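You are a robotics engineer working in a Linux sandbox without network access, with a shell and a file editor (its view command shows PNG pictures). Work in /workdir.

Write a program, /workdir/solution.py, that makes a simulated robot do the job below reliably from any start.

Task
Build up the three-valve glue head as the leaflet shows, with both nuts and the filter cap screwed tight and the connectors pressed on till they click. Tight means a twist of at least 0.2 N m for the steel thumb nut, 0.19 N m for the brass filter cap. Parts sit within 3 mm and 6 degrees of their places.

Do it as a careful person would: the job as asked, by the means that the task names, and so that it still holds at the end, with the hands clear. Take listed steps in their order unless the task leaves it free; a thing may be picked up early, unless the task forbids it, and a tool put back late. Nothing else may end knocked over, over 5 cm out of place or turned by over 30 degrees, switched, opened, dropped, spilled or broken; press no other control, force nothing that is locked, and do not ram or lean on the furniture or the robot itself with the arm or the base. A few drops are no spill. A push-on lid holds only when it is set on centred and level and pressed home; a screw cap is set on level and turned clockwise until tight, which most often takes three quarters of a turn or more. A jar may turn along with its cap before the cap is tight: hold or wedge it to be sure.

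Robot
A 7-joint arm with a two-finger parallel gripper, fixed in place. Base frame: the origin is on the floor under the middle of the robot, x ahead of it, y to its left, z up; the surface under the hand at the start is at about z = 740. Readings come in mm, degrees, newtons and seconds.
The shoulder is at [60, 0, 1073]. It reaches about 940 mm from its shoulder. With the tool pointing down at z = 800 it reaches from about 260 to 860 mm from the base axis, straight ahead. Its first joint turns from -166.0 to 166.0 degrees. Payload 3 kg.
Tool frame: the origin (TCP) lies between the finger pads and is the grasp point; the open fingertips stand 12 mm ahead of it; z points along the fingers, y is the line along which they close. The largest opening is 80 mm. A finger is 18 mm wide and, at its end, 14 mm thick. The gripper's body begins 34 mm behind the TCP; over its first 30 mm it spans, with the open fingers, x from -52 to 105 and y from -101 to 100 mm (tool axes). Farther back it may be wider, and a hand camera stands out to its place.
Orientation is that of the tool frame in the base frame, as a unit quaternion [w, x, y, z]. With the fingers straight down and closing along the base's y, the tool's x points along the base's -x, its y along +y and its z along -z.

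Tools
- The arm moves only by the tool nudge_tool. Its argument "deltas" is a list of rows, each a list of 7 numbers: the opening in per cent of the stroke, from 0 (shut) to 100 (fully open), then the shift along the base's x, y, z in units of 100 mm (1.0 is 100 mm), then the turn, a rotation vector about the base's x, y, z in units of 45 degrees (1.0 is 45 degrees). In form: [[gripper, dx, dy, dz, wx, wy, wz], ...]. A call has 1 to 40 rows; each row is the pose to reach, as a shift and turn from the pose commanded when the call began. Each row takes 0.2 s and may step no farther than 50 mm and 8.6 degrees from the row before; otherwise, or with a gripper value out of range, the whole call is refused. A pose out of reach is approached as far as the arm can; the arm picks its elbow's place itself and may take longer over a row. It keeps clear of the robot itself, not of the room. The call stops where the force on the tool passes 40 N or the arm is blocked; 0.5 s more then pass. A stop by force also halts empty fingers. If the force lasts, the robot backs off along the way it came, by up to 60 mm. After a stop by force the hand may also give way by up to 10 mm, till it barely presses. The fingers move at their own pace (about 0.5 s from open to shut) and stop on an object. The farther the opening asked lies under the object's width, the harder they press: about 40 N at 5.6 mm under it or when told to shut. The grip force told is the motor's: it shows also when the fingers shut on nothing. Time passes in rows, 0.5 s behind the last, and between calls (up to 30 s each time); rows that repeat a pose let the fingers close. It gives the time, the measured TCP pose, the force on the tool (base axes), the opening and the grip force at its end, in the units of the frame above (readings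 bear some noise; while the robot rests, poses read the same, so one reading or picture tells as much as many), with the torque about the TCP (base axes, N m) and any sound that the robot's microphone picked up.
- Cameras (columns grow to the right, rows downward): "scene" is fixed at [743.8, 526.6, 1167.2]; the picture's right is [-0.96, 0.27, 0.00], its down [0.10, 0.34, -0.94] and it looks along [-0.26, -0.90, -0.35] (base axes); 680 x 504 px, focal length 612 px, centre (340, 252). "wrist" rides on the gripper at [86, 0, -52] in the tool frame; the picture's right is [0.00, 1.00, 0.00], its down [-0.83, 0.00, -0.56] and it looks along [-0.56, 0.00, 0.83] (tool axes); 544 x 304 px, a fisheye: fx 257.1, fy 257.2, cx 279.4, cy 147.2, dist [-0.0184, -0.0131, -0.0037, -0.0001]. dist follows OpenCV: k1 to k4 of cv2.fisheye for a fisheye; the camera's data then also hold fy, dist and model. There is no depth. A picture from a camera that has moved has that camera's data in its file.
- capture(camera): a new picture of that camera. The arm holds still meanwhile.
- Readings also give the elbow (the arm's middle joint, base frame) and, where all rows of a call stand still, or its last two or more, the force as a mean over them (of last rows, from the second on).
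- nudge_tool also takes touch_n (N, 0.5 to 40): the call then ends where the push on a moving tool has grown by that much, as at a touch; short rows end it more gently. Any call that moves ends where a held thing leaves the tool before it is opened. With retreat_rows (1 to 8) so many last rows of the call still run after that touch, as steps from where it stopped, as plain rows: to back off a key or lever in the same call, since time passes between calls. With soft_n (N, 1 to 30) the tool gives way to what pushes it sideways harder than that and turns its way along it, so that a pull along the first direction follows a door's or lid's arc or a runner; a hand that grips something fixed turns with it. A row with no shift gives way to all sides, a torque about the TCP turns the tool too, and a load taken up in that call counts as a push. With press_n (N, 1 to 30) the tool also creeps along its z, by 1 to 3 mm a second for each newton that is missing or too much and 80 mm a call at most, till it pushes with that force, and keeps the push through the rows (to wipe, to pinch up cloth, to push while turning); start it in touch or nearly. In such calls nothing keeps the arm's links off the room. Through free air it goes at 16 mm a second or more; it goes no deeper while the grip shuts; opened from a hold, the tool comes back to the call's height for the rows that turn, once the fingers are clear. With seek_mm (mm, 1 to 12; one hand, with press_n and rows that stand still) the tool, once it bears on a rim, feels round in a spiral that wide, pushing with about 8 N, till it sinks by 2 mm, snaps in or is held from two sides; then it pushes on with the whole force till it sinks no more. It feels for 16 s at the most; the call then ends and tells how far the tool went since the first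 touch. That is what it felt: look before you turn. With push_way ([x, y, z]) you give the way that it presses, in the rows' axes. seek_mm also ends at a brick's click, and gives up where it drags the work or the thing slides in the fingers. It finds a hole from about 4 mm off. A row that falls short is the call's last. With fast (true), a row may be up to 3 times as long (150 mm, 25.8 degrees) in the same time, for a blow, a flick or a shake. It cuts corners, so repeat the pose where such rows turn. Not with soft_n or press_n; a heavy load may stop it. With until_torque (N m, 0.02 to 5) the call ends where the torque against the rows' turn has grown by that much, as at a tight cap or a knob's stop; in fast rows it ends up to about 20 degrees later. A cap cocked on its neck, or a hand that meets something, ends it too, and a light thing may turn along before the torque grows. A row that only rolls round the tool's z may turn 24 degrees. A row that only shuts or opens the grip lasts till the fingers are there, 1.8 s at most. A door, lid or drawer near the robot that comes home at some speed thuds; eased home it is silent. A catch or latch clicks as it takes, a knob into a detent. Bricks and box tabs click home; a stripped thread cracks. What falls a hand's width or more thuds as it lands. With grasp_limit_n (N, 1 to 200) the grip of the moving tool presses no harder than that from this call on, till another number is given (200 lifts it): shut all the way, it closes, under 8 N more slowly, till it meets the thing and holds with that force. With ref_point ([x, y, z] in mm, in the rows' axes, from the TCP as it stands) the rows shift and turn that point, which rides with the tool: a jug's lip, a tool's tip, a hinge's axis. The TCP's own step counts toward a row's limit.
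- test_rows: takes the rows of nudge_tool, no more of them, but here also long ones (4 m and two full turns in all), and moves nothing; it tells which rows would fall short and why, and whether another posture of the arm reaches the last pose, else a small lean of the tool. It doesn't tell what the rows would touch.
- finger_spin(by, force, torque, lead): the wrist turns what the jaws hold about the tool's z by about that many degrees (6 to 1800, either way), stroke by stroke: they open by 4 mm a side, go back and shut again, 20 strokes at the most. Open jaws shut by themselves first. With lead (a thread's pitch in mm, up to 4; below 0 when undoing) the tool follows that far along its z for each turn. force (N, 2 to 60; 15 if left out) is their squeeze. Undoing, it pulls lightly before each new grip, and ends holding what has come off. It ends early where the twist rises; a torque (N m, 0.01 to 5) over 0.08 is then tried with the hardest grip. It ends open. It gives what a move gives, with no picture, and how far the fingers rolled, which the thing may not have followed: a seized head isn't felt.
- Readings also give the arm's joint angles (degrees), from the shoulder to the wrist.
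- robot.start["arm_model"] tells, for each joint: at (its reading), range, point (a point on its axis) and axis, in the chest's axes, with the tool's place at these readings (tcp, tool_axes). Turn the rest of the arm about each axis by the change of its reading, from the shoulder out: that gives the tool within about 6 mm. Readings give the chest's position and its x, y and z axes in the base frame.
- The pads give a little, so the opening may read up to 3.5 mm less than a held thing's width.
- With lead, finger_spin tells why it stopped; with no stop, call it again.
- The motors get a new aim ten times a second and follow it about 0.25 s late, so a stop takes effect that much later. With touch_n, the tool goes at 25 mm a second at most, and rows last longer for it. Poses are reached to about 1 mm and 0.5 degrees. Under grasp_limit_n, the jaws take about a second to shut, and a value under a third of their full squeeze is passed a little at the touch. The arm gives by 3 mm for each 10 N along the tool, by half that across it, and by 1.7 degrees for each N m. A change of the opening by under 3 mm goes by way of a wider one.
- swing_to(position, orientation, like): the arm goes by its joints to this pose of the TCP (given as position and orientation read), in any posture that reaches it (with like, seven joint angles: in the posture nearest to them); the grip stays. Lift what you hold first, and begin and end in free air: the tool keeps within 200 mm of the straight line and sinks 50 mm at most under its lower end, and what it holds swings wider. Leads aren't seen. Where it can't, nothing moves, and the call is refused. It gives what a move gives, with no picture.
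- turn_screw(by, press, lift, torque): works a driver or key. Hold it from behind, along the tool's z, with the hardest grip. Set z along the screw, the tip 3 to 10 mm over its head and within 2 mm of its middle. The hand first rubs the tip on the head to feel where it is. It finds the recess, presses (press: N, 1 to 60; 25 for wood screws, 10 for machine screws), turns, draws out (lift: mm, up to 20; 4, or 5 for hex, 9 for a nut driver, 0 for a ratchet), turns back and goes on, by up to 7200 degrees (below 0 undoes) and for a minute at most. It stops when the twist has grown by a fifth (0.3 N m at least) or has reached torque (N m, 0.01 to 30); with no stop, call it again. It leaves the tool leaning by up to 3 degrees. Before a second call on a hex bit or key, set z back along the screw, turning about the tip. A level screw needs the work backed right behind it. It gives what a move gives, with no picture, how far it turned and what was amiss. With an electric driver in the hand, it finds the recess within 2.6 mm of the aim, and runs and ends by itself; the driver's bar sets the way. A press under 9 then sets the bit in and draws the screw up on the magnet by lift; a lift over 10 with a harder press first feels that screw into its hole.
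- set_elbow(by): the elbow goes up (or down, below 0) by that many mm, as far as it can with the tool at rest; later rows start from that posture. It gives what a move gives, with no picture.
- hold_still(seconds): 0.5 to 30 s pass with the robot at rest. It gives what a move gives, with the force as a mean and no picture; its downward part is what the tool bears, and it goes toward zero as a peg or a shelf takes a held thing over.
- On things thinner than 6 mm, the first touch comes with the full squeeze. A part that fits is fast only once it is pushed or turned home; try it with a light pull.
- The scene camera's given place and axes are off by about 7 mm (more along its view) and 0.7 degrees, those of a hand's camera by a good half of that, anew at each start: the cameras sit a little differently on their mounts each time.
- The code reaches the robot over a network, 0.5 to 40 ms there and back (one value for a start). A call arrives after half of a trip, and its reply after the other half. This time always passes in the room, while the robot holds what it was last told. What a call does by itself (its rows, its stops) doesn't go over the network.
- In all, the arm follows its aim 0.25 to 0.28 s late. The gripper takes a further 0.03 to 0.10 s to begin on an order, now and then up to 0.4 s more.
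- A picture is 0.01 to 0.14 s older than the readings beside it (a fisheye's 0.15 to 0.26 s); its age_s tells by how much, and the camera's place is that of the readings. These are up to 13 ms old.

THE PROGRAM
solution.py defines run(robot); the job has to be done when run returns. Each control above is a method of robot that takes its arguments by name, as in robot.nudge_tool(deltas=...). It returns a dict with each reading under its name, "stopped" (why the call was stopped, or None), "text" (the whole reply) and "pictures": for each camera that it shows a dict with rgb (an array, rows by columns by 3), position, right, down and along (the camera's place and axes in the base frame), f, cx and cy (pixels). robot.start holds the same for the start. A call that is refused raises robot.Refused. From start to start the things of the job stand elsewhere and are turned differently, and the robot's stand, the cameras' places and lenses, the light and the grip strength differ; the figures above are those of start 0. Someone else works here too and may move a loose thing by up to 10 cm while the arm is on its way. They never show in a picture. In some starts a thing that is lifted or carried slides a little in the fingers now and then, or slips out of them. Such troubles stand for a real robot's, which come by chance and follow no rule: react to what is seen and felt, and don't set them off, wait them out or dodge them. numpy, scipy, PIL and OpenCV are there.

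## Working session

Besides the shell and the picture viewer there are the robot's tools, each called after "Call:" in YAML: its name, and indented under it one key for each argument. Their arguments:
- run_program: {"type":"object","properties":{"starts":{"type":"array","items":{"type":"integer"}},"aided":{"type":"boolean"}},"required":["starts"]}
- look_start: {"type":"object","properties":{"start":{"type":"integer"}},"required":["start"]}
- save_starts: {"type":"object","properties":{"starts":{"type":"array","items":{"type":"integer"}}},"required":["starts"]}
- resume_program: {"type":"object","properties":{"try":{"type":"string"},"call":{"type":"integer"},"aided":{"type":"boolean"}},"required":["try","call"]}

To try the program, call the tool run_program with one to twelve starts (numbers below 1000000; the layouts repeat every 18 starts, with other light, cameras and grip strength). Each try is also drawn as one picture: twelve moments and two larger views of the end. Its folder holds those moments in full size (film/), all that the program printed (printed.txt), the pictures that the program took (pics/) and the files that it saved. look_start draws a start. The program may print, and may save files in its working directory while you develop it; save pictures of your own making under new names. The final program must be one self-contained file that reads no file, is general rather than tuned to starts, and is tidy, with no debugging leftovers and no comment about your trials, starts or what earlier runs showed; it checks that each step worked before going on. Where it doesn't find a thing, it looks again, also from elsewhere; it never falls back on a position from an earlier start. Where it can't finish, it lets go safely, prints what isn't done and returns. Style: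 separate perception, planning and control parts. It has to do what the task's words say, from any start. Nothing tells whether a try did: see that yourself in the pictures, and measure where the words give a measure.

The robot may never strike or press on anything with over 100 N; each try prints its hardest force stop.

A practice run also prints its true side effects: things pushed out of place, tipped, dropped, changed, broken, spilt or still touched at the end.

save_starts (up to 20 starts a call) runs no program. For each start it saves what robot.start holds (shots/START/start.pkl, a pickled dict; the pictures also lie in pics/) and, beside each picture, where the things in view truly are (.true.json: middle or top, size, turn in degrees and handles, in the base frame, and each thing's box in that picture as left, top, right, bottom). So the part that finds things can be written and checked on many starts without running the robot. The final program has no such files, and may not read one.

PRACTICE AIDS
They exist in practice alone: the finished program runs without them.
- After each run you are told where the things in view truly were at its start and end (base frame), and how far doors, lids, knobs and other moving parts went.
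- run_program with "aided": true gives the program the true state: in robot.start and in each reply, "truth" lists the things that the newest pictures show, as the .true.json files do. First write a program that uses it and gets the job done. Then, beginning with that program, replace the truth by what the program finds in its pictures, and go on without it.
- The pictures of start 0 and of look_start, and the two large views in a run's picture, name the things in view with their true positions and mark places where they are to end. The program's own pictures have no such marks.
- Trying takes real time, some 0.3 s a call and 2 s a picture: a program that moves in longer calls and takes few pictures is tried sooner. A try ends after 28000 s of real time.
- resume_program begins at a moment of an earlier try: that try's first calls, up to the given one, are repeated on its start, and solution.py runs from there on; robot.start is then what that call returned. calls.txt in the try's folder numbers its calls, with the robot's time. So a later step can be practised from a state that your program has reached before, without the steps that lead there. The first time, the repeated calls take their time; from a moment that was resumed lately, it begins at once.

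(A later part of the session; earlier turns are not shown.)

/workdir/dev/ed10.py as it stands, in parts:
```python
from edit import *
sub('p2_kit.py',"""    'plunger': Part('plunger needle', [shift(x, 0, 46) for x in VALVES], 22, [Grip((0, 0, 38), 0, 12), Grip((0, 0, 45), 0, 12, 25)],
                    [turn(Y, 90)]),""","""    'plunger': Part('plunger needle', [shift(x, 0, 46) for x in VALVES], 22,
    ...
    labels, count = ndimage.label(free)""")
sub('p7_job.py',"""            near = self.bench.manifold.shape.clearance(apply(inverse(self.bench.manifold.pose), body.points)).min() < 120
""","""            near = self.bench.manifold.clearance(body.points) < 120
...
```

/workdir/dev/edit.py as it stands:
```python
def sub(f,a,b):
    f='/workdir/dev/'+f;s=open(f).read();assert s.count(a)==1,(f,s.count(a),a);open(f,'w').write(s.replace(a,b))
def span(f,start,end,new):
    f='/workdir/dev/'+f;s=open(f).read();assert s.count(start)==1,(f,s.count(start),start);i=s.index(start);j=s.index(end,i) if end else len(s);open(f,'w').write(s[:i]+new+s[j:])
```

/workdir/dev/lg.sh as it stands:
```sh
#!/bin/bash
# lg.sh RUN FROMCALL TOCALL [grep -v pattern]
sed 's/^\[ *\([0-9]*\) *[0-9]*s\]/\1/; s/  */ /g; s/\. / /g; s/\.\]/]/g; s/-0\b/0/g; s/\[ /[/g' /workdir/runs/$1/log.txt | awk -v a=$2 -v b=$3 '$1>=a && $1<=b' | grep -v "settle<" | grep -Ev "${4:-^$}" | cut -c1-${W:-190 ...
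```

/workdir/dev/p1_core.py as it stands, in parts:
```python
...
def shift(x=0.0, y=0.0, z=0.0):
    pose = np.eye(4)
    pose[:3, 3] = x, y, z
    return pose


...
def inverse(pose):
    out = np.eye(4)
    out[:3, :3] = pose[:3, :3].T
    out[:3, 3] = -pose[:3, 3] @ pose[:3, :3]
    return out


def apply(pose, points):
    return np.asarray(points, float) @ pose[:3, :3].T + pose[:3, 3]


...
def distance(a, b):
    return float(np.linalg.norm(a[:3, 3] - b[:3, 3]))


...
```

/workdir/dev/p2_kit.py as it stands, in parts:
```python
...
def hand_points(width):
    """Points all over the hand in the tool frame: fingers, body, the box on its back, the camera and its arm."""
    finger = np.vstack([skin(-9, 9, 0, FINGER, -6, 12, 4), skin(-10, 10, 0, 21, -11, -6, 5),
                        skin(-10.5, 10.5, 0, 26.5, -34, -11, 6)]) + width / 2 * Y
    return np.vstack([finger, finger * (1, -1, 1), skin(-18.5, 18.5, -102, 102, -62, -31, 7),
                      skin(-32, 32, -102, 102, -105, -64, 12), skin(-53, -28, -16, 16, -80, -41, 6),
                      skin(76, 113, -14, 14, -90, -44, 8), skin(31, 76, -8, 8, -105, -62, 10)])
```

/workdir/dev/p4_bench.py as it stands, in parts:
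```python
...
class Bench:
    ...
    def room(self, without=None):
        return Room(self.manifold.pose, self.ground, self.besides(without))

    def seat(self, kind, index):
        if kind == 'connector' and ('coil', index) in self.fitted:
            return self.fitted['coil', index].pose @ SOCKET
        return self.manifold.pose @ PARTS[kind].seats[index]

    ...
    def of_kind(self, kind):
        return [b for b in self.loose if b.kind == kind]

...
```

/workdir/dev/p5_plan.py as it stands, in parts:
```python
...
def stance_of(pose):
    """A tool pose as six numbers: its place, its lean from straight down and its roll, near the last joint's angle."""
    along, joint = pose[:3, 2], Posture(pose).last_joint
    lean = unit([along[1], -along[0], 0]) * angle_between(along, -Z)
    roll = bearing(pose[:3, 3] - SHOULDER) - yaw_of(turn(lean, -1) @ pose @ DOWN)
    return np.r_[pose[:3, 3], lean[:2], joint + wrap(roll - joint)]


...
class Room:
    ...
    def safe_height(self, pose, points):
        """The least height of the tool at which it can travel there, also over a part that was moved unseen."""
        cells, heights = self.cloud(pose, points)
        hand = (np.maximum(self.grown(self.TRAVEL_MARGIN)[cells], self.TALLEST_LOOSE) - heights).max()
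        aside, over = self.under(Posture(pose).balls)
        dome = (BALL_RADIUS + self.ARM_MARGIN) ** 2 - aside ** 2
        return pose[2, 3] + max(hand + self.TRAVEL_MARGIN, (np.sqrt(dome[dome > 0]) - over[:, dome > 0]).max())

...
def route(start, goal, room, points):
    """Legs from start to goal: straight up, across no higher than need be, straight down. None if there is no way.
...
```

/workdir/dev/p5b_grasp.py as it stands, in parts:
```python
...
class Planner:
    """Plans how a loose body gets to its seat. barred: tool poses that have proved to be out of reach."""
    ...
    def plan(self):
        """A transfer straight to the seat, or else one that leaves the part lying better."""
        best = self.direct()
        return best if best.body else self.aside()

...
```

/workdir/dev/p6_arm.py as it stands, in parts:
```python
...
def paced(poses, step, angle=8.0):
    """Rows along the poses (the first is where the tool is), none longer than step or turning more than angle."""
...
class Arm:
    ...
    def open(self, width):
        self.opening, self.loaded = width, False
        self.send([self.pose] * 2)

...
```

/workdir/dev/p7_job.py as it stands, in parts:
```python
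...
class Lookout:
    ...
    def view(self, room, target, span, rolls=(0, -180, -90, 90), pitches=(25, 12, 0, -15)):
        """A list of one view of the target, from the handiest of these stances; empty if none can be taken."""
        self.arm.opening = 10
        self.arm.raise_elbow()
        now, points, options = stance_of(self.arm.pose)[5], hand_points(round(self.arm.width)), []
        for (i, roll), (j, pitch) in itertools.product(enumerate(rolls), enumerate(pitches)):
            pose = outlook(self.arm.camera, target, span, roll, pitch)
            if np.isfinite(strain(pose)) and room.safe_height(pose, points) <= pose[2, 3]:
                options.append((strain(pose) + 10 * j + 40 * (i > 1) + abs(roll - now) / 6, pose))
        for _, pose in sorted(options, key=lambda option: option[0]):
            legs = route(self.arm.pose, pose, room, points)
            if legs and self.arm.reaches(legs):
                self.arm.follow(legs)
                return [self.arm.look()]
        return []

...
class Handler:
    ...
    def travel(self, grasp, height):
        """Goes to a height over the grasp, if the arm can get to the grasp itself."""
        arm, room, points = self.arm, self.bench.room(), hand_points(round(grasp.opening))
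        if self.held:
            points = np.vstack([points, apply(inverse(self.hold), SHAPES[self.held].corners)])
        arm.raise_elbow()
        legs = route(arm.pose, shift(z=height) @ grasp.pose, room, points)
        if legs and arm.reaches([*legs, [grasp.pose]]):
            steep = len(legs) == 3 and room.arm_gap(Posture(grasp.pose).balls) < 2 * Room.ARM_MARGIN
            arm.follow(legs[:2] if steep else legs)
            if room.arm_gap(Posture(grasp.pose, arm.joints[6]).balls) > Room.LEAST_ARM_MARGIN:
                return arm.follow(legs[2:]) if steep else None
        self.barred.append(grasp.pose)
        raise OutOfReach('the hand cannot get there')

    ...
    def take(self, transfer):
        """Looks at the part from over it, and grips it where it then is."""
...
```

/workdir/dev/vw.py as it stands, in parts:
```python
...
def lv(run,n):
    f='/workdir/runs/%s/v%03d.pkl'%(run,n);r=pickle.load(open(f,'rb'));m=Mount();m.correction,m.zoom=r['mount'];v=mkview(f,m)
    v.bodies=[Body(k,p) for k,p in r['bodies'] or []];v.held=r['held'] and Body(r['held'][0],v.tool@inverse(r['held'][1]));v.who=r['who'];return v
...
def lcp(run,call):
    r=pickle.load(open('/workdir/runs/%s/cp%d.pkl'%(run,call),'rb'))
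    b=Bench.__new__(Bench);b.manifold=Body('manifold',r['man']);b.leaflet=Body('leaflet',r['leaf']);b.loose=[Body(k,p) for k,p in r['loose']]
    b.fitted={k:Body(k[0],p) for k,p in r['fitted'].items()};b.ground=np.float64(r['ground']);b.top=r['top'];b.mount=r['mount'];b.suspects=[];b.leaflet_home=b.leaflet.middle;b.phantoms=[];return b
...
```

Call:
run_program:
  starts: [67,68,69,70,71,72,73,74]
  aided: true

```text
start 67: the program ran to its end; ended at 1240 s after 838 calls; force stops 1, the hardest at 50 N; side effects: none; picture: runs/036_start67/film.png
truly, at the start (base frame, mm): small blue seal middle [542.0, 321.0, 744.0], turned 63.0 degrees; plunger needle middle [723.0, 401.0, 769.0], turned -88.0 degrees; core tube middle [642.0, 34.0, 766.0], turned 9.0 degrees; black valve coil middle [779.0, -245.0, 757.0], turned -140.0 degrees; small blue seal middle [509.0, 441.0, 744.0], turned 112.0 degrees; plunger needle middle [725.0, 356.0, 769.0], turned -88.0 degrees; core tube middle [458.0, 166.0, 766.0], turned 10.0 degrees; black valve coil middle [475.0, 46.0, 757.0], turned 1.0 degrees; small blue seal middle [514.0, 195.0, 744.0], turned 145.0 degrees; plunger needle middle [727.0, 311.0, 769.0], turned -88.0 degrees; core tube middle [669.0, 305.0, 766.0], turned 91.0 degrees; black valve coil middle [613.0, -141.0, 757.0], turned -132.0 degrees; red clamp bar middle [714.0, 105.0, 745.0], turned 87.0 degrees; short filter screen middle [667.0, -253.0, 763.0], turned 95.0 degrees; grey connector middle [645.0, -306.0, 752.0], turned -17.0 degrees; grey connector middle [534.0, -218.0, 752.0], turned -106.0 degrees
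truly, at the end (base frame, mm): core tube middle [590.0, 47.0, 829.0], turned 27.0 degrees; black valve coil middle [578.0, 111.0, 827.0], turned -90.0 degrees; small blue seal middle [590.0, 177.0, 800.0], turned 103.0 degrees; black valve coil middle [578.0, 48.0, 827.0], turned -90.0 degrees; core tube middle [590.0, 176.0, 829.0], turned 81.0 degrees; black valve coil middle [578.0, 176.0, 827.0], turned -91.0 degrees; red clamp bar middle [590.0, 111.0, 849.0], turned 90.0 degrees; grey connector middle [555.0, 111.0, 832.0], turned -90.0 degrees; grey connector middle [555.0, 176.0, 832.0], turned -91.0 degrees; grey connector middle [555.0, 48.0, 832.0], turned -91.0 degrees; steel thumb nut middle [590.0, 80.0, 861.0], turned 119.0 degrees; steel thumb nut middle [590.0, 145.0, 861.0], turned -54.0 degrees; brass filter cap middle [590.0, -20.0, 817.0], turned -107.0 degrees; leaflet middle [889.0, 53.0, 873.0], turned -91.0 degrees
seal 1: the arm was stopped on its way (stopped in row 12: the force on the tool passed its limit at 50 N (the readings are from after the stop); the commanded pose is now the measured one)
core tube 3: it is not to be seen where it was
connector 1: it stands otherwise than it seemed from afar
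filter screen: it has slid in the fingers
The glue head is built up.

start 68: the program ran to its end; ended at 1393 s after 966 calls; force stops 0; side effects: none; picture: runs/036_start68/film.png
truly, at the start (base frame, mm): small blue seal middle [397.0, 129.0, 744.0], turned 140.0 degrees; plunger needle middle [636.0, 279.0, 769.0], turned -110.0 degrees; core tube middle [679.0, 374.0, 766.0], turned -65.0 degrees; black valve coil middle [443.0, -283.0, 757.0], turned -82.0 degrees; small blue seal middle [458.0, 215.0, 744.0], turned 9.0 degrees; plunger needle middle [621.0, 237.0, 769.0], turned -110.0 degrees; core tube middle [710.0, 129.0, 766.0], turned -41.0 degrees; black valve coil middle [649.0, -452.0, 757.0], turned -176.0 degrees; small blue seal middle [462.0, -45.0, 744.0], turned 99.0 degrees; plunger needle middle [606.0, 194.0, 769.0], turned -110.0 degrees; core tube middle [710.0, 280.0, 766.0], turned 161.0 degrees; black valve coil middle [397.0, -141.0, 757.0], turned -35.0 degrees; red clamp bar middle [716.0, -28.0, 745.0], turned -86.0 degrees; short filter screen middle [804.0, -305.0, 763.0], turned -134.0 degrees; grey connector middle [513.0, -91.0, 752.0], turned -14.0 degrees; grey connector middle [721.0, -270.0, 752.0], turned 124.0 degrees
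truly, at the end (base frame, mm): small blue seal middle [590.0, -52.0, 800.0], turned -6.0 degrees; core tube middle [590.0, -53.0, 829.0], turned -99.0 degrees; black valve coil middle [577.0, 12.0, 827.0], turned -90.0 degrees; small blue seal middle [590.0, 77.0, 800.0], turned 9.0 degrees; core tube middle [590.0, 12.0, 829.0], turned -52.0 degrees; black valve coil middle [577.0, 77.0, 827.0], turned -90.0 degrees; small blue seal middle [590.0, 12.0, 800.0], turned 103.0 degrees; core tube middle [590.0, 77.0, 829.0], turned 147.0 degrees; black valve coil middle [577.0, -53.0, 827.0], turned -91.0 degrees; red clamp bar middle [590.0, 12.0, 849.0], turned -90.0 degrees; grey connector middle [554.0, -53.0, 832.0], turned -90.0 degrees; grey connector middle [554.0, 77.0, 832.0], turned -90.0 degrees; grey connector middle [554.0, 12.0, 832.0], turned -90.0 degrees; steel thumb nut middle [590.0, -21.0, 861.0], turned -114.0 degrees; steel thumb nut middle [590.0, 44.0, 861.0], turned -77.0 degrees; brass filter cap middle [590.0, -120.0, 817.0], turned 103.0 degrees
valve coil 3: the part slipped out of the fingers
thumb nut 2: the part slipped out of the fingers
filter screen: the part slipped out of the fingers
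The glue head is built up.

start 69: the program ran to its end; ended at 1249 s after 894 calls; force stops 0; side effects: none; picture: runs/036_start69/film.png
truly, at the start (base frame, mm): small blue seal middle [900.0, 240.0, 744.0], turned -114.0 degrees; plunger needle middle [645.0, 322.0, 769.0], turned -73.0 degrees; core tube middle [512.0, -39.0, 766.0], turned -141.0 degrees; black valve coil middle [438.0, -45.0, 757.0], turned -73.0 degrees; small blue seal middle [481.0, 96.0, 744.0], turned 83.0 degrees; plunger needle middle [658.0, 279.0, 769.0], turned -73.0 degrees; core tube middle [420.0, 218.0, 766.0], turned 133.0 degrees; black valve coil middle [722.0, -298.0, 757.0], turned 174.0 degrees; small blue seal middle [506.0, 281.0, 744.0], turned 136.0 degrees; plunger needle middle [671.0, 236.0, 769.0], turned -73.0 degrees; core tube middle [759.0, 265.0, 766.0], turned -123.0 degrees; black valve coil middle [721.0, -185.0, 757.0], turned -104.0 degrees; red clamp bar middle [708.0, 83.0, 745.0], turned -127.0 degrees; short filter screen middle [650.0, -194.0, 763.0], turned -77.0 degrees; grey connector middle [594.0, -224.0, 752.0], turned -13.0 degrees; grey connector middle [457.0, -191.0, 752.0], turned -132.0 degrees
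truly, at the end (base frame, mm): black valve coil middle [578.0, 11.0, 827.0], turned -90.0 degrees; black valve coil middle [577.0, 78.0, 827.0], turned -90.0 degrees; small blue seal middle [590.0, 78.0, 800.0], turned 132.0 degrees; black valve coil middle [577.0, -52.0, 827.0], turned -90.0 degrees; red clamp bar middle [589.0, 13.0, 849.0], turned -90.0 degrees; grey connector middle [554.0, -52.0, 832.0], turned -90.0 degrees; grey connector middle [555.0, 12.0, 832.0], turned -90.0 degrees; grey connector middle [554.0, 78.0, 832.0], turned -91.0 degrees; steel thumb nut middle [590.0, 44.0, 861.0], turned 18.0 degrees; steel thumb nut middle [590.0, -21.0, 861.0], turned -139.0 degrees; brass filter cap middle [590.0, -120.0, 817.0], turned -101.0 degrees; leaflet middle [912.0, -18.0, 873.0], turned -97.0 degrees
The glue head is built up.

start 70: the program ran to its end; ended at 1353 s after 955 calls; force stops 0; side effects: none; picture: runs/036_start70/film.png
truly, at the start (base frame, mm): small blue seal middle [232.0, 678.0, 744.0], turned -108.0 degrees; plunger needle middle [393.0, 744.0, 769.0], turned -71.0 degrees; core tube middle [560.0, 530.0, 766.0], turned 52.0 degrees; black valve coil middle [658.0, 280.0, 757.0], turned 128.0 degrees; small blue seal middle [374.0, 483.0, 744.0], turned -9.0 degrees; plunger needle middle [408.0, 702.0, 769.0], turned -71.0 degrees; core tube middle [541.0, 659.0, 766.0], turned -50.0 degrees; black valve coil middle [689.0, 451.0, 757.0], turned -19.0 degrees; small blue seal middle [240.0, 491.0, 744.0], turned -103.0 degrees; plunger needle middle [423.0, 659.0, 769.0], turned -71.0 degrees; core tube middle [312.0, 534.0, 766.0], turned -131.0 degrees; black valve coil middle [658.0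, 106.0, 757.0], turned -72.0 degrees; red clamp bar middle [608.0, 552.0, 745.0], turned -43.0 degrees; short filter screen middle [702.0, 371.0, 763.0], turned -77.0 degrees; grey connector middle [525.0, 299.0, 752.0], turned 35.0 degrees; grey connector middle [417.0, 381.0, 752.0], turned 128.0 degrees
truly, at the end (base frame, mm): black valve coil middle [552.0, 406.0, 827.0], turned -45.0 degrees; black valve coil middle [506.0, 451.0, 827.0], turned -45.0 degrees; small blue seal middle [469.0, 507.0, 800.0], turned -102.0 degrees; core tube middle [469.0, 507.0, 829.0], turned -143.0 degrees; black valve coil middle [460.0, 498.0, 827.0], turned -45.0 degrees; red clamp bar middle [515.0, 460.0, 849.0], turned -45.0 degrees; grey connector middle [536.0, 390.0, 832.0], turned -45.0 degrees; grey connector middle [490.0, 435.0, 832.0], turned -45.0 degrees; grey connector middle [444.0, 482.0, 832.0], turned -45.0 degrees; steel thumb nut middle [492.0, 484.0, 861.0], turned 141.0 degrees; steel thumb nut middle [538.0, 438.0, 861.0], turned 35.0 degrees; brass filter cap middle [608.0, 368.0, 817.0], turned 98.0 degrees; leaflet middle [756.0, 660.0, 873.0], turned -46.0 degrees
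core tube 2: it is not to be seen where it was
The glue head is built up.

start 71: the program ran to its end; ended at 1213 s after 827 calls; force stops 0; side effects: none; picture: runs/036_start71/film.png
truly, at the start (base frame, mm): small blue seal middle [441.0, 323.0, 744.0], turned -94.0 degrees; plunger needle middle [308.0, 653.0, 769.0], turned -44.0 degrees; core tube middle [557.0, 543.0, 766.0], turned -60.0 degrees; black valve coil middle [465.0, 222.0, 757.0], turned 60.0 degrees; small blue seal middle [306.0, 753.0, 744.0], turned -149.0 degrees; plunger needle middle [341.0, 622.0, 769.0], turned -44.0 degrees; core tube middle [355.0, 776.0, 766.0], turned -49.0 degrees; black valve coil middle [552.0, 204.0, 757.0], turned -44.0 degrees; small blue seal middle [340.0, 457.0, 744.0], turned -22.0 degrees; plunger needle middle [374.0, 591.0, 769.0], turned -44.0 degrees; core tube middle [346.0, 537.0, 766.0], turned -170.0 degrees; black valve coil middle [481.0, 103.0, 757.0], turned 139.0 degrees; red clamp bar middle [614.0, 474.0, 745.0], turned 72.0 degrees; short filter screen middle [400.0, 374.0, 763.0], turned 1.0 degrees; grey connector middle [671.0, 286.0, 752.0], turned -61.0 degrees; grey connector middle [849.0, 275.0, 752.0], turned 131.0 degrees
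truly, at the end (base frame, mm): black valve coil middle [516.0, 369.0, 827.0], turned -46.0 degrees; black valve coil middle [424.0, 463.0, 827.0], turned -46.0 degrees; small blue seal middle [434.0, 471.0, 800.0], turned -3.0 degrees; core tube middle [433.0, 472.0, 829.0], turned 179.0 degrees; black valve coil middle [470.0, 416.0, 827.0], turned -45.0 degrees; red clamp bar middle [479.0, 425.0, 849.0], turned 135.0 degrees; grey connector middle [407.0, 447.0, 832.0], turned -46.0 degrees; grey connector middle [500.0, 353.0, 832.0], turned -45.0 degrees; grey connector middle [454.0, 399.0, 832.0], turned -45.0 degrees; steel thumb nut middle [502.0, 403.0, 861.0], turned -85.0 degrees; steel thumb nut middle [456.0, 449.0, 861.0], turned 100.0 degrees; brass filter cap middle [573.0, 332.0, 817.0], turned 83.0 degrees; leaflet middle [728.0, 636.0, 873.0], turned -44.0 degrees
The glue head is built up.

start 72: the program ran to its end; ended at 1258 s after 874 calls; force stops 0; side effects: none; picture: runs/036_start72/film.png
truly, at the start (base frame, mm): small blue seal middle [692.0, -70.0, 744.0], turned 132.0 degrees; plunger needle middle [780.0, -203.0, 769.0], turned -127.0 degrees; core tube middle [529.0, -101.0, 766.0], turned 118.0 degrees; black valve coil middle [258.0, -564.0, 757.0], turned 138.0 degrees; small blue seal middle [612.0, -310.0, 744.0], turned -180.0 degrees; plunger needle middle [752.0, -239.0, 769.0], turned -127.0 degrees; core tube middle [684.0, -208.0, 766.0], turned 31.0 degrees; black valve coil middle [283.0, -696.0, 757.0], turned 52.0 degrees; small blue seal middle [742.0, -37.0, 744.0], turned 156.0 degrees; plunger needle middle [725.0, -275.0, 769.0], turned -127.0 degrees; core tube middle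 [422.0, -202.0, 766.0], turned -174.0 degrees; black valve coil middle [100.0, -513.0, 757.0], turned 112.0 degrees; red clamp bar middle [615.0, -411.0, 745.0], turned -141.0 degrees; short filter screen middle [409.0, -290.0, 763.0], turned -26.0 degrees; grey connector middle [443.0, -589.0, 752.0], turned 120.0 degrees; grey connector middle [207.0, -543.0, 752.0], turned -24.0 degrees
truly, at the end (base frame, mm): small blue seal middle [542.0, -292.0, 800.0], turned 120.0 degrees; black valve coil middle [534.0, -284.0, 827.0], turned -135.0 degrees; black valve coil middle [441.0, -375.0, 827.0], turned -135.0 degrees; black valve coil middle [488.0, -328.0, 827.0], turned -135.0 degrees; red clamp bar middle [496.0, -338.0, 849.0], turned -135.0 degrees; grey connector middle [471.0, -312.0, 832.0], turned -135.0 degrees; grey connector middle [518.0, -267.0, 832.0], turned -135.0 degrees; grey connector middle [425.0, -358.0, 832.0], turned -135.0 degrees; steel thumb nut middle [473.0, -361.0, 861.0], turned 132.0 degrees; steel thumb nut middle [519.0, -315.0, 861.0], turned -11.0 degrees; brass filter cap middle [403.0, -431.0, 817.0], turned -140.0 degrees; leaflet middle [670.0, -631.0, 873.0], turned -136.0 degrees
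valve coil 1: it has slid in the fingers
The glue head is built up.

start 73: the program ran to its end; ended at 1358 s after 936 calls; force stops 0; side effects: none; picture: runs/036_start73/film.png
truly, at the start (base frame, mm): small blue seal middle [437.0, 780.0, 744.0], turned -89.0 degrees; plunger needle middle [234.0, 684.0, 769.0], turned -58.0 degrees; core tube middle [131.0, 685.0, 766.0], turned 10.0 degrees; black valve coil middle [632.0, 245.0, 757.0], turned 62.0 degrees; small blue seal middle [290.0, 842.0, 744.0], turned -139.0 degrees; plunger needle middle [258.0, 646.0, 769.0], turned -58.0 degrees; core tube middle [545.0, 598.0, 766.0], turned -58.0 degrees; black valve coil middle [615.0, 483.0, 757.0], turned 1.0 degrees; small blue seal middle [360.0, 362.0, 744.0], turned 174.0 degrees; plunger needle middle [282.0, 608.0, 769.0], turned -58.0 degrees; core tube middle [406.0, 697.0, 766.0], turned 86.0 degrees; black valve coil middle [545.0, 122.0, 757.0], turned -103.0 degrees; red clamp bar middle [453.0, 357.0, 745.0], turned 135.0 degrees; short filter screen middle [711.0, 384.0, 763.0], turned 9.0 degrees; grey connector middle [407.0, 272.0, 752.0], turned 72.0 degrees; grey connector middle [552.0, 446.0, 752.0], turned -178.0 degrees
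truly, at the end (base frame, mm): core tube middle [398.0, 506.0, 829.0], turned -19.0 degrees; black valve coil middle [481.0, 406.0, 827.0], turned -45.0 degrees; black valve coil middle [436.0, 452.0, 827.0], turned -46.0 degrees; small blue seal middle [399.0, 507.0, 800.0], turned -170.0 degrees; black valve coil middle [389.0, 497.0, 827.0], turned -45.0 degrees; red clamp bar middle [444.0, 460.0, 849.0], turned -45.0 degrees; grey connector middle [372.0, 481.0, 832.0], turned -45.0 degrees; grey connector middle [465.0, 389.0, 832.0], turned -45.0 degrees; grey connector middle [419.0, 436.0, 832.0], turned -46.0 degrees; steel thumb nut middle [467.0, 438.0, 861.0], turned 152.0 degrees; steel thumb nut middle [421.0, 484.0, 861.0], turned -56.0 degrees; brass filter cap middle [537.0, 368.0, 817.0], turned -79.0 degrees; leaflet middle [699.0, 636.0, 873.0], turned -45.0 degrees
The glue head is built up.

start 74: the program ran to its end; ended at 1185 s after 824 calls; force stops 0; side effects: none; picture: runs/036_start74/film.png
truly, at the start (base frame, mm): small blue seal middle [729.0, 417.0, 744.0], turned -8.0 degrees; plunger needle middle [637.0, 403.0, 769.0], turned -120.0 degrees; core tube middle [458.0, 211.0, 766.0], turned -20.0 degrees; black valve coil middle [412.0, -105.0, 757.0], turned 156.0 degrees; small blue seal middle [477.0, 441.0, 744.0], turned -133.0 degrees; plunger needle middle [614.0, 364.0, 769.0], turned -120.0 degrees; core tube middle [661.0, 480.0, 766.0], turned 26.0 degrees; black valve coil middle [511.0, -22.0, 757.0], turned -40.0 degrees; small blue seal middle [738.0, 285.0, 744.0], turned 162.0 degrees; plunger needle middle [591.0, 325.0, 769.0], turned -120.0 degrees; core tube middle [733.0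, 359.0, 766.0], turned 43.0 degrees; black valve coil middle [734.0, -277.0, 757.0], turned 44.0 degrees; red clamp bar middle [724.0, 157.0, 745.0], turned -33.0 degrees; short filter screen middle [742.0, -116.0, 763.0], turned -98.0 degrees; grey connector middle [468.0, 111.0, 752.0], turned -164.0 degrees; grey connector middle [795.0, -185.0, 752.0], turned 7.0 degrees
truly, at the end (base frame, mm): core tube middle [590.0, 47.0, 829.0], turned -45.0 degrees; black valve coil middle [577.0, 176.0, 827.0], turned -89.0 degrees; black valve coil middle [577.0, 47.0, 827.0], turned -90.0 degrees; small blue seal middle [590.0, 177.0, 800.0], turned 173.0 degrees; black valve coil middle [577.0, 111.0, 827.0], turned -90.0 degrees; red clamp bar middle [590.0, 111.0, 849.0], turned -90.0 degrees; grey connector middle [554.0, 47.0, 832.0], turned -91.0 degrees; grey connector middle [554.0, 112.0, 832.0], turned -90.0 degrees; grey connector middle [554.0, 176.0, 832.0], turned -90.0 degrees; steel thumb nut middle [590.0, 80.0, 861.0], turned -173.0 degrees; steel thumb nut middle [590.0, 145.0, 861.0], turned 134.0 degrees; brass filter cap middle [590.0, -20.0, 817.0], turned -154.0 degrees; leaflet middle [926.0, 72.0, 873.0], turned -92.0 degrees
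The glue head is built up.
```

```bash
cd /workdir/dev; grep -n "TROUBLE" ../runs/036_start67/log.txt | head -3 | cut -c1-120; c=$(grep -m1 TROUBLE ../runs/036_start67/log.txt | sed 's/^\[ *\([0-9]*\).*/\1/'); W=260 ./lg.sh 036_start67 $((c-14)) $((c+12)) "candidates"
```

```text
61:[  60  268s] TROUBLE seal 0 the arm was stopped on its way (stopped in row 12: the force on the tool passed its limit
267:[ 239  444s] TROUBLE tube 2 it is not to be seen where it was
673:[ 617  816s] TROUBLE connector 0 it stands otherwise than it seemed from afar
46 view v015 view<survey<survey
48 follow<view<survey<survey n9 p[14.2 -3.6 185.8] q3 -17 q7 89 F[0 0 0] Tz 0.03 w 9.8 g 0 t 53 
49 view v016 view<survey<survey
51 follow<view<circle<examine<f n12 p[397.4 17.8 173 ] q3 -20 q7 -8 F[0 -1 0] Tz 0.01 w 9.8 g 0 t 86 
52 view v017 view<circle<examine<follow_up<survey<survey
54 follow<view<circle<examine<f n15 p[459.5 41.8 173.4] q3 -4 q7 -105 F[0 0 0] Tz 0.01 w 9.8 g 0 t 90 
55 view v018 view<circle<examine<follow_up<survey<survey
57 follow<view<circle<examine<f n10 p[449.3 84.3 174 ] q3 7 q7 -158 F[0 0 0] Tz 0.05 w 9.8 g 0 t 92 
58 view v019 view<circle<examine<follow_up<survey<survey
58 confirm review<examine<follo cap [186 128 21] True 0.86(0.70) 
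58 confirm review<examine<follo coil [357 189 17] True 0.62(0.63) 0.18(0.41) 0.22(0.45) 0.32(0.57) truth-seen [0.6 0 0 ] tilt 0 dyaw 0
58 confirm review<examine<follo coil [253 24 17] True 0.83(0.78) 0.26(0.51) 0.22(0.47) 0.37(0.65) truth-seen [-1.7 0 0 ] tilt 0 dyaw 0
58 confirm review<examine<follo connector [330 -56 12] True 0.53(0.71) 0.53(0.54) 0.33(0.51) 0.43(0.64) truth-seen [-1.3 0 0.3] tilt 0 dyaw -1
58 confirm review<examine<follo connector [353 24 12] True 0.52(0.71) 0.32(0.56) 0.48(0.55) 0.34(0.55) (no truth near)
58 confirm review<examine<follo filter [365 77 23] True 0.61(0.63) truth-seen [-1.2 0.1 0.1] tilt 0 dyaw 0
58 CHECKPOINT seal 0
58 PLAN seal at [-329 -81 4] tilt 0: roll -56 lean 10 cant 0 op 42 c 11 -> roll -71 lean 10 cant 0 op 34 c 6 seat
60 follow<travel<take n24 p[46.3 -2.1 128.7] q3 10 q7 -91 F[1 -6 0] Tz 0.01 w 9.8 g 0 t 109 stopped in row 12: force passed its limit at 50 N (the readings are from after the stop)
60 TROUBLE seal 0 the arm was stopped on its way (stopped in row 12: the force on the tool passed its limit at 50 N (the readings are from after the stop); the commanded pose is now the measured one)
61 move<rise<withdraw n6 p[46 -1.9 189.9] q3 12 q7 -95 F[0 0 -1] Tz 0.01 w 9.8 g 0 t 111 
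61 CHECKPOINT seal 0
61 PLAN seal at [-329 -81 4] tilt 0: roll -56 lean 10 cant 0 op 42 c 11 -> roll -71 lean 10 cant 0 op 34 c 6 seat
63 follow<travel<take n14 p[-329.4 -80.7 65.2] q3 16 q7 -38 F[0 0 0] Tz 0.01 w 9.8 g 0 t 117 
64 open<take n2 p[-329.3 -80.6 65.2] q3 16 q7 -38 F[0 0 0] Tz 0.03 w 41.7 g 0 t 118 
65 view v020 take
65 confirm take seal [-330 -81 4] True 0.83(0.77) truth-seen [0.7 0.7 0 ] tilt 0 dyaw 0
66 approach<take n6 p[-330.6 -81.7 20.3] q3 14 q7 -36 F[1 0 -1] Tz 0.01 w 41.7 g 0 t 121 {'touch_n': 8} 
67 move<approach<take n3 p[-331 -81.2 15.7] q3 14 q7 -36 F[0 0 0] Tz 0.01 w 41.7 g 0 t 122 {'touch_n': 8} 
68 squeeze<take n2 p[-330.8 -80.9 15.4] q3 14 q7 -36 F[0 0 0] Tz 0.02 w 24.2 g 33 t 123 {'grasp_limit_n': 35.0} 
69 move<rise<lift n3 p[-331.1 -81.2 25.2] q3 14 q7 -36 F[0 0 1] Tz 0.02 w 24.2 g 34 t 124 {'touch_n': 15} 
71 follow<travel<seat n19 p[-65.5 0.7 98.2] q3 10 q7 -52 F[0 0 0] Tz 0.01 w 24.2 g 33 t 129 
72 follow<travel<seat n3 p[-66.8 0.4 98.2] q3 10 q7 -53 F[0 0 0] Tz 0.01 w 24.2 g 33 t 130 
```

```bash
cd /workdir/dev; cat > t76.py <<'E'
__name__='x';exec(open('vw.py').read())
run='036_start67';b=lcp(run,58);v=lv(run,19);L=lambda p:apply(inverse(b.manifold.pose),p)
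body=min(b.of_kind('seal'),key=lambda x:abs(L(x.middle)[0]+329))
t=Planner(b,body,b.seat('seal',0),[]).plan();room=b.room();pts=hand_points(t.take.opening)
legs=route(v.tool,shift(z=50)@t.take.pose,room,pts)
rows=[]
for leg,speed in zip(legs,(15,42,15)):
    if len(leg)>2 or distance(*leg)>1: rows+=paced(leg,speed)+[leg[-1]]
for k,r in enumerate(rows): print(k+1,np.round(L(r[:3,3])),np.round(stance_of(r)[3:]),'need',round(room.safe_height(r,pts)-TABLE),'need10',round(room.safe_height(r,hand_points(10))-TABLE))
E
python3 t76.py
```

```text
1 [409.  76. 168.] [  -1.   -0. -156.] need 72 need10 72
2 [369.  67. 163.] [  -1.   -0. -150.] need 72 need10 72
3 [329.  59. 157.] [  -2.   -0. -145.] need 73 need10 72
4 [288.  50. 152.] [  -2.   -0. -139.] need 73 need10 73
5 [248.  42. 146.] [  -3.   -1. -134.] need 73 need10 73
6 [208.  33. 140.] [  -3.   -1. -128.] need 73 need10 73
7 [168.  25. 135.] [  -4.   -1. -123.] need 73 need10 79
8 [127.  16. 129.] [  -4.   -1. -117.] need 90 need10 91
9 [ 87.   8. 123.] [  -5.   -1. -112.] need 100 need10 100
10 [ 47.  -1. 127.] [  -5.   -1. -107.] need 132 need10 149
11 [ 13.  -8. 145.] [  -6.   -1. -102.] need 104 need10 147
12 [-26. -16. 150.] [ -6.  -1. -97.] need 150 need10 150
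13 [-66. -25. 146.] [ -7.  -1. -91.] need 91 need10 91
14 [-97. -31. 119.] [ -7.  -1. -87.] need 84 need10 84
15 [-128.  -38.   94.] [ -7.  -1. -83.] need 80 need10 80
16 [-168.  -47.   88.] [ -8.  -1. -77.] need 74 need10 73
17 [-209.  -55.   82.] [ -8.  -1. -72.] need 74 need10 73
18 [-249.  -64.   77.] [ -9.  -2. -67.] need 74 need10 73
19 [-289.  -72.   74.] [ -9.  -2. -61.] need 74 need10 73
20 [-330.  -81.   73.] [-10.  -2. -56.] need 73 need10 73
21 [-330.  -81.   73.] [-10.  -2. -56.] need 73 need10 73
22 [-330.  -81.   65.] [-10.  -2. -56.] need 73 need10 73
23 [-330.  -81.   65.] [-10.  -2. -56.] need 73 need10 73
```

```bash
cd /workdir/dev; cat > ed12.py <<'E'
from edit import *
s=open('p2_kit.py').read()
s+='''

def swept_points(*widths):
    """Points all over the hand with its fingers shut and at each of the widths: nothing may pass between them."""
    return np.unique(np.vstack([hand_points(round(width)) for width in (0, *widths)]), axis=0)
'''
open('p2_kit.py','w').write(s)
sub('p7_job.py',"stance_of(self.arm.pose)[5], hand_points(round(self.arm.width)), []","stance_of(self.arm.pose)[5], swept_points(self.arm.width), []")
sub('p7_job.py',"arm, room, points = self.arm, self.bench.room(), hand_points(round(grasp.opening))","arm, room, points = self.arm, self.bench.room(), swept_points(self.arm.width, grasp.opening)")
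E
python3 ed12.py; sed -i 's/pts=hand_points(t.take.opening)/pts=swept_points(10,t.take.opening)/' t76.py; python3 t76.py | sed -n 7,15p; for r in 67 68 69 70 71 72 73 74; do echo == $r; grep -E "TROUBLE|RESCUE|SHOVE|EASE|HINDR|UNREACH|CRASH|TABLE|END" ../runs/036_start$r/log.txt | cut -c1-170; done
```

```text
7 [168.  25. 135.] [  -4.   -1. -123.] need 79 need10 79
8 [128.  16. 129.] [  -4.   -1. -117.] need 91 need10 91
9 [ 90.   8. 134.] [  -5.   -1. -112.] need 100 need10 100
10 [ 55.   1. 149.] [  -5.   -1. -108.] need 149 need10 149
11 [ 14.  -8. 149.] [  -6.   -1. -102.] need 148 need10 148
12 [-26. -16. 150.] [ -6.  -1. -97.] need 150 need10 150
13 [-66. -25. 146.] [ -7.  -1. -91.] need 91 need10 91
14 [-97. -31. 119.] [ -7.  -1. -87.] need 84 need10 84
15 [-128.  -38.   94.] [ -7.  -1. -83.] need 80 need10 80
== 67
[  60  268s] TROUBLE seal 0 the arm was stopped on its way (stopped in row 12: the force on the tool passed its limit at 50 N (the readings are from after the stop); the 
[ 239  444s] TROUBLE tube 2 it is not to be seen where it was
[ 617  816s] TROUBLE connector 0 it stands otherwise than it seemed from afar
[ 715  954s] TROUBLE filter 0 it has slid in the fingers
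[ 838 1045s] END rss 389
== 68
[ 318  482s] TROUBLE coil 2 the part slipped out of the fingers
[ 527  713s] PLAN nut at [380. 209.   8.] tilt 0: roll -156 lean 15 cant 0 op 42 c  18 -> roll  -59 lean 15 cant 0 op 42 c 209 TABLE
[ 568  746s] TROUBLE nut 1 the part slipped out of the fingers
[ 766  973s] PLAN connector at [103. -77.  12.] tilt 0: roll   -8 lean 15 cant 0 op 46 c  97 -> roll  -80 lean 15 cant 0 op 51 c 215 TABLE
[ 831 1046s] TROUBLE filter 0 the part slipped out of the fingers
[ 966 1144s] END rss 390
== 69
[  96  312s] SHOVE ('seal', array([-230.,  303.,    8.]), 'by', array([-69., -40.,   0.]), array([ -12.,  -34., -144.]), 137) True
[ 894 1052s] END rss 384
== 70
[ 233  406s] TROUBLE tube 1 it is not to be seen where it was
[ 733  897s] PLAN connector at [ 122. -108.   12.] tilt 0: roll   -1 lean  0 cant 0 op 47 c  31 -> roll  -38 lean  0 cant 0 op 47 c 200 TABLE
[ 808  982s] PLAN cap at [335.  92.  21.] tilt 0: roll   -9 lean 10 cant 0 op 56 c   9 -> roll  -29 lean 10 cant 0 op 56 c 206 TABLE
[ 955 1082s] END rss 388
== 71
[ 650  883s] PLAN connector at [368. 154.  12.] tilt 0: roll  -22 lean 20 cant 0 op 37 c  30 -> roll -122 lean 20 cant 0 op 37 c 215 TABLE
[ 827 1040s] END rss 393
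== 72
[ 282  431s] TROUBLE coil 0 it has slid in the fingers
[ 704  900s] PLAN connector at [ 42. 190.  12.] tilt 0: roll  -30 lean  5 cant 0 op 47 c  33 -> roll  -40 lean  5 cant 0 op 47 c 203 TABLE
[ 874 1064s] END rss 394
== 73
[  49  215s] RESCUE bar
[  49  215s] PLAN bar at [ 80. -67.   5.] tilt 0: roll   80 lean 40 cant 0 op 32 c 159 -> roll  -95 lean 40 cant 0 op 40 c 227 TABLE
[ 102  302s] PLAN seal at [-231.  221.    4.] tilt 0: roll -166 lean 30 cant 0 op 42 c  59 -> roll  -96 lean 30 cant 0 op 42 c 218 TABLE
[ 729  966s] PLAN connector at [87. 66. 12.] tilt 0: roll   30 lean 35 cant 0 op 46 c 116 -> roll -101 lean 35 cant 0 op 51 c 221 TABLE
[ 805 1057s] PLAN cap at [313. 174.  22.] tilt 0: roll   -9 lean 10 cant 0 op 56 c  11 -> roll  -27 lean 10 cant 0 op 56 c 206 TABLE
[ 936 1151s] END rss 391
== 74
[ 602  792s] PLAN connector at [297. 205.  12.] tilt 0: roll -113 lean 10 cant 0 op 37 c  13 -> roll  -36 lean 10 cant 0 op 37 c 206 TABLE
[ 651  860s] PLAN connector at [   1. -122.   12.] tilt 0: roll   -1 lean  0 cant 0 op 47 c  38 -> roll  -48 lean  0 cant 0 op 47 c 204 TABLE
[ 824 1015s] END rss 394
```

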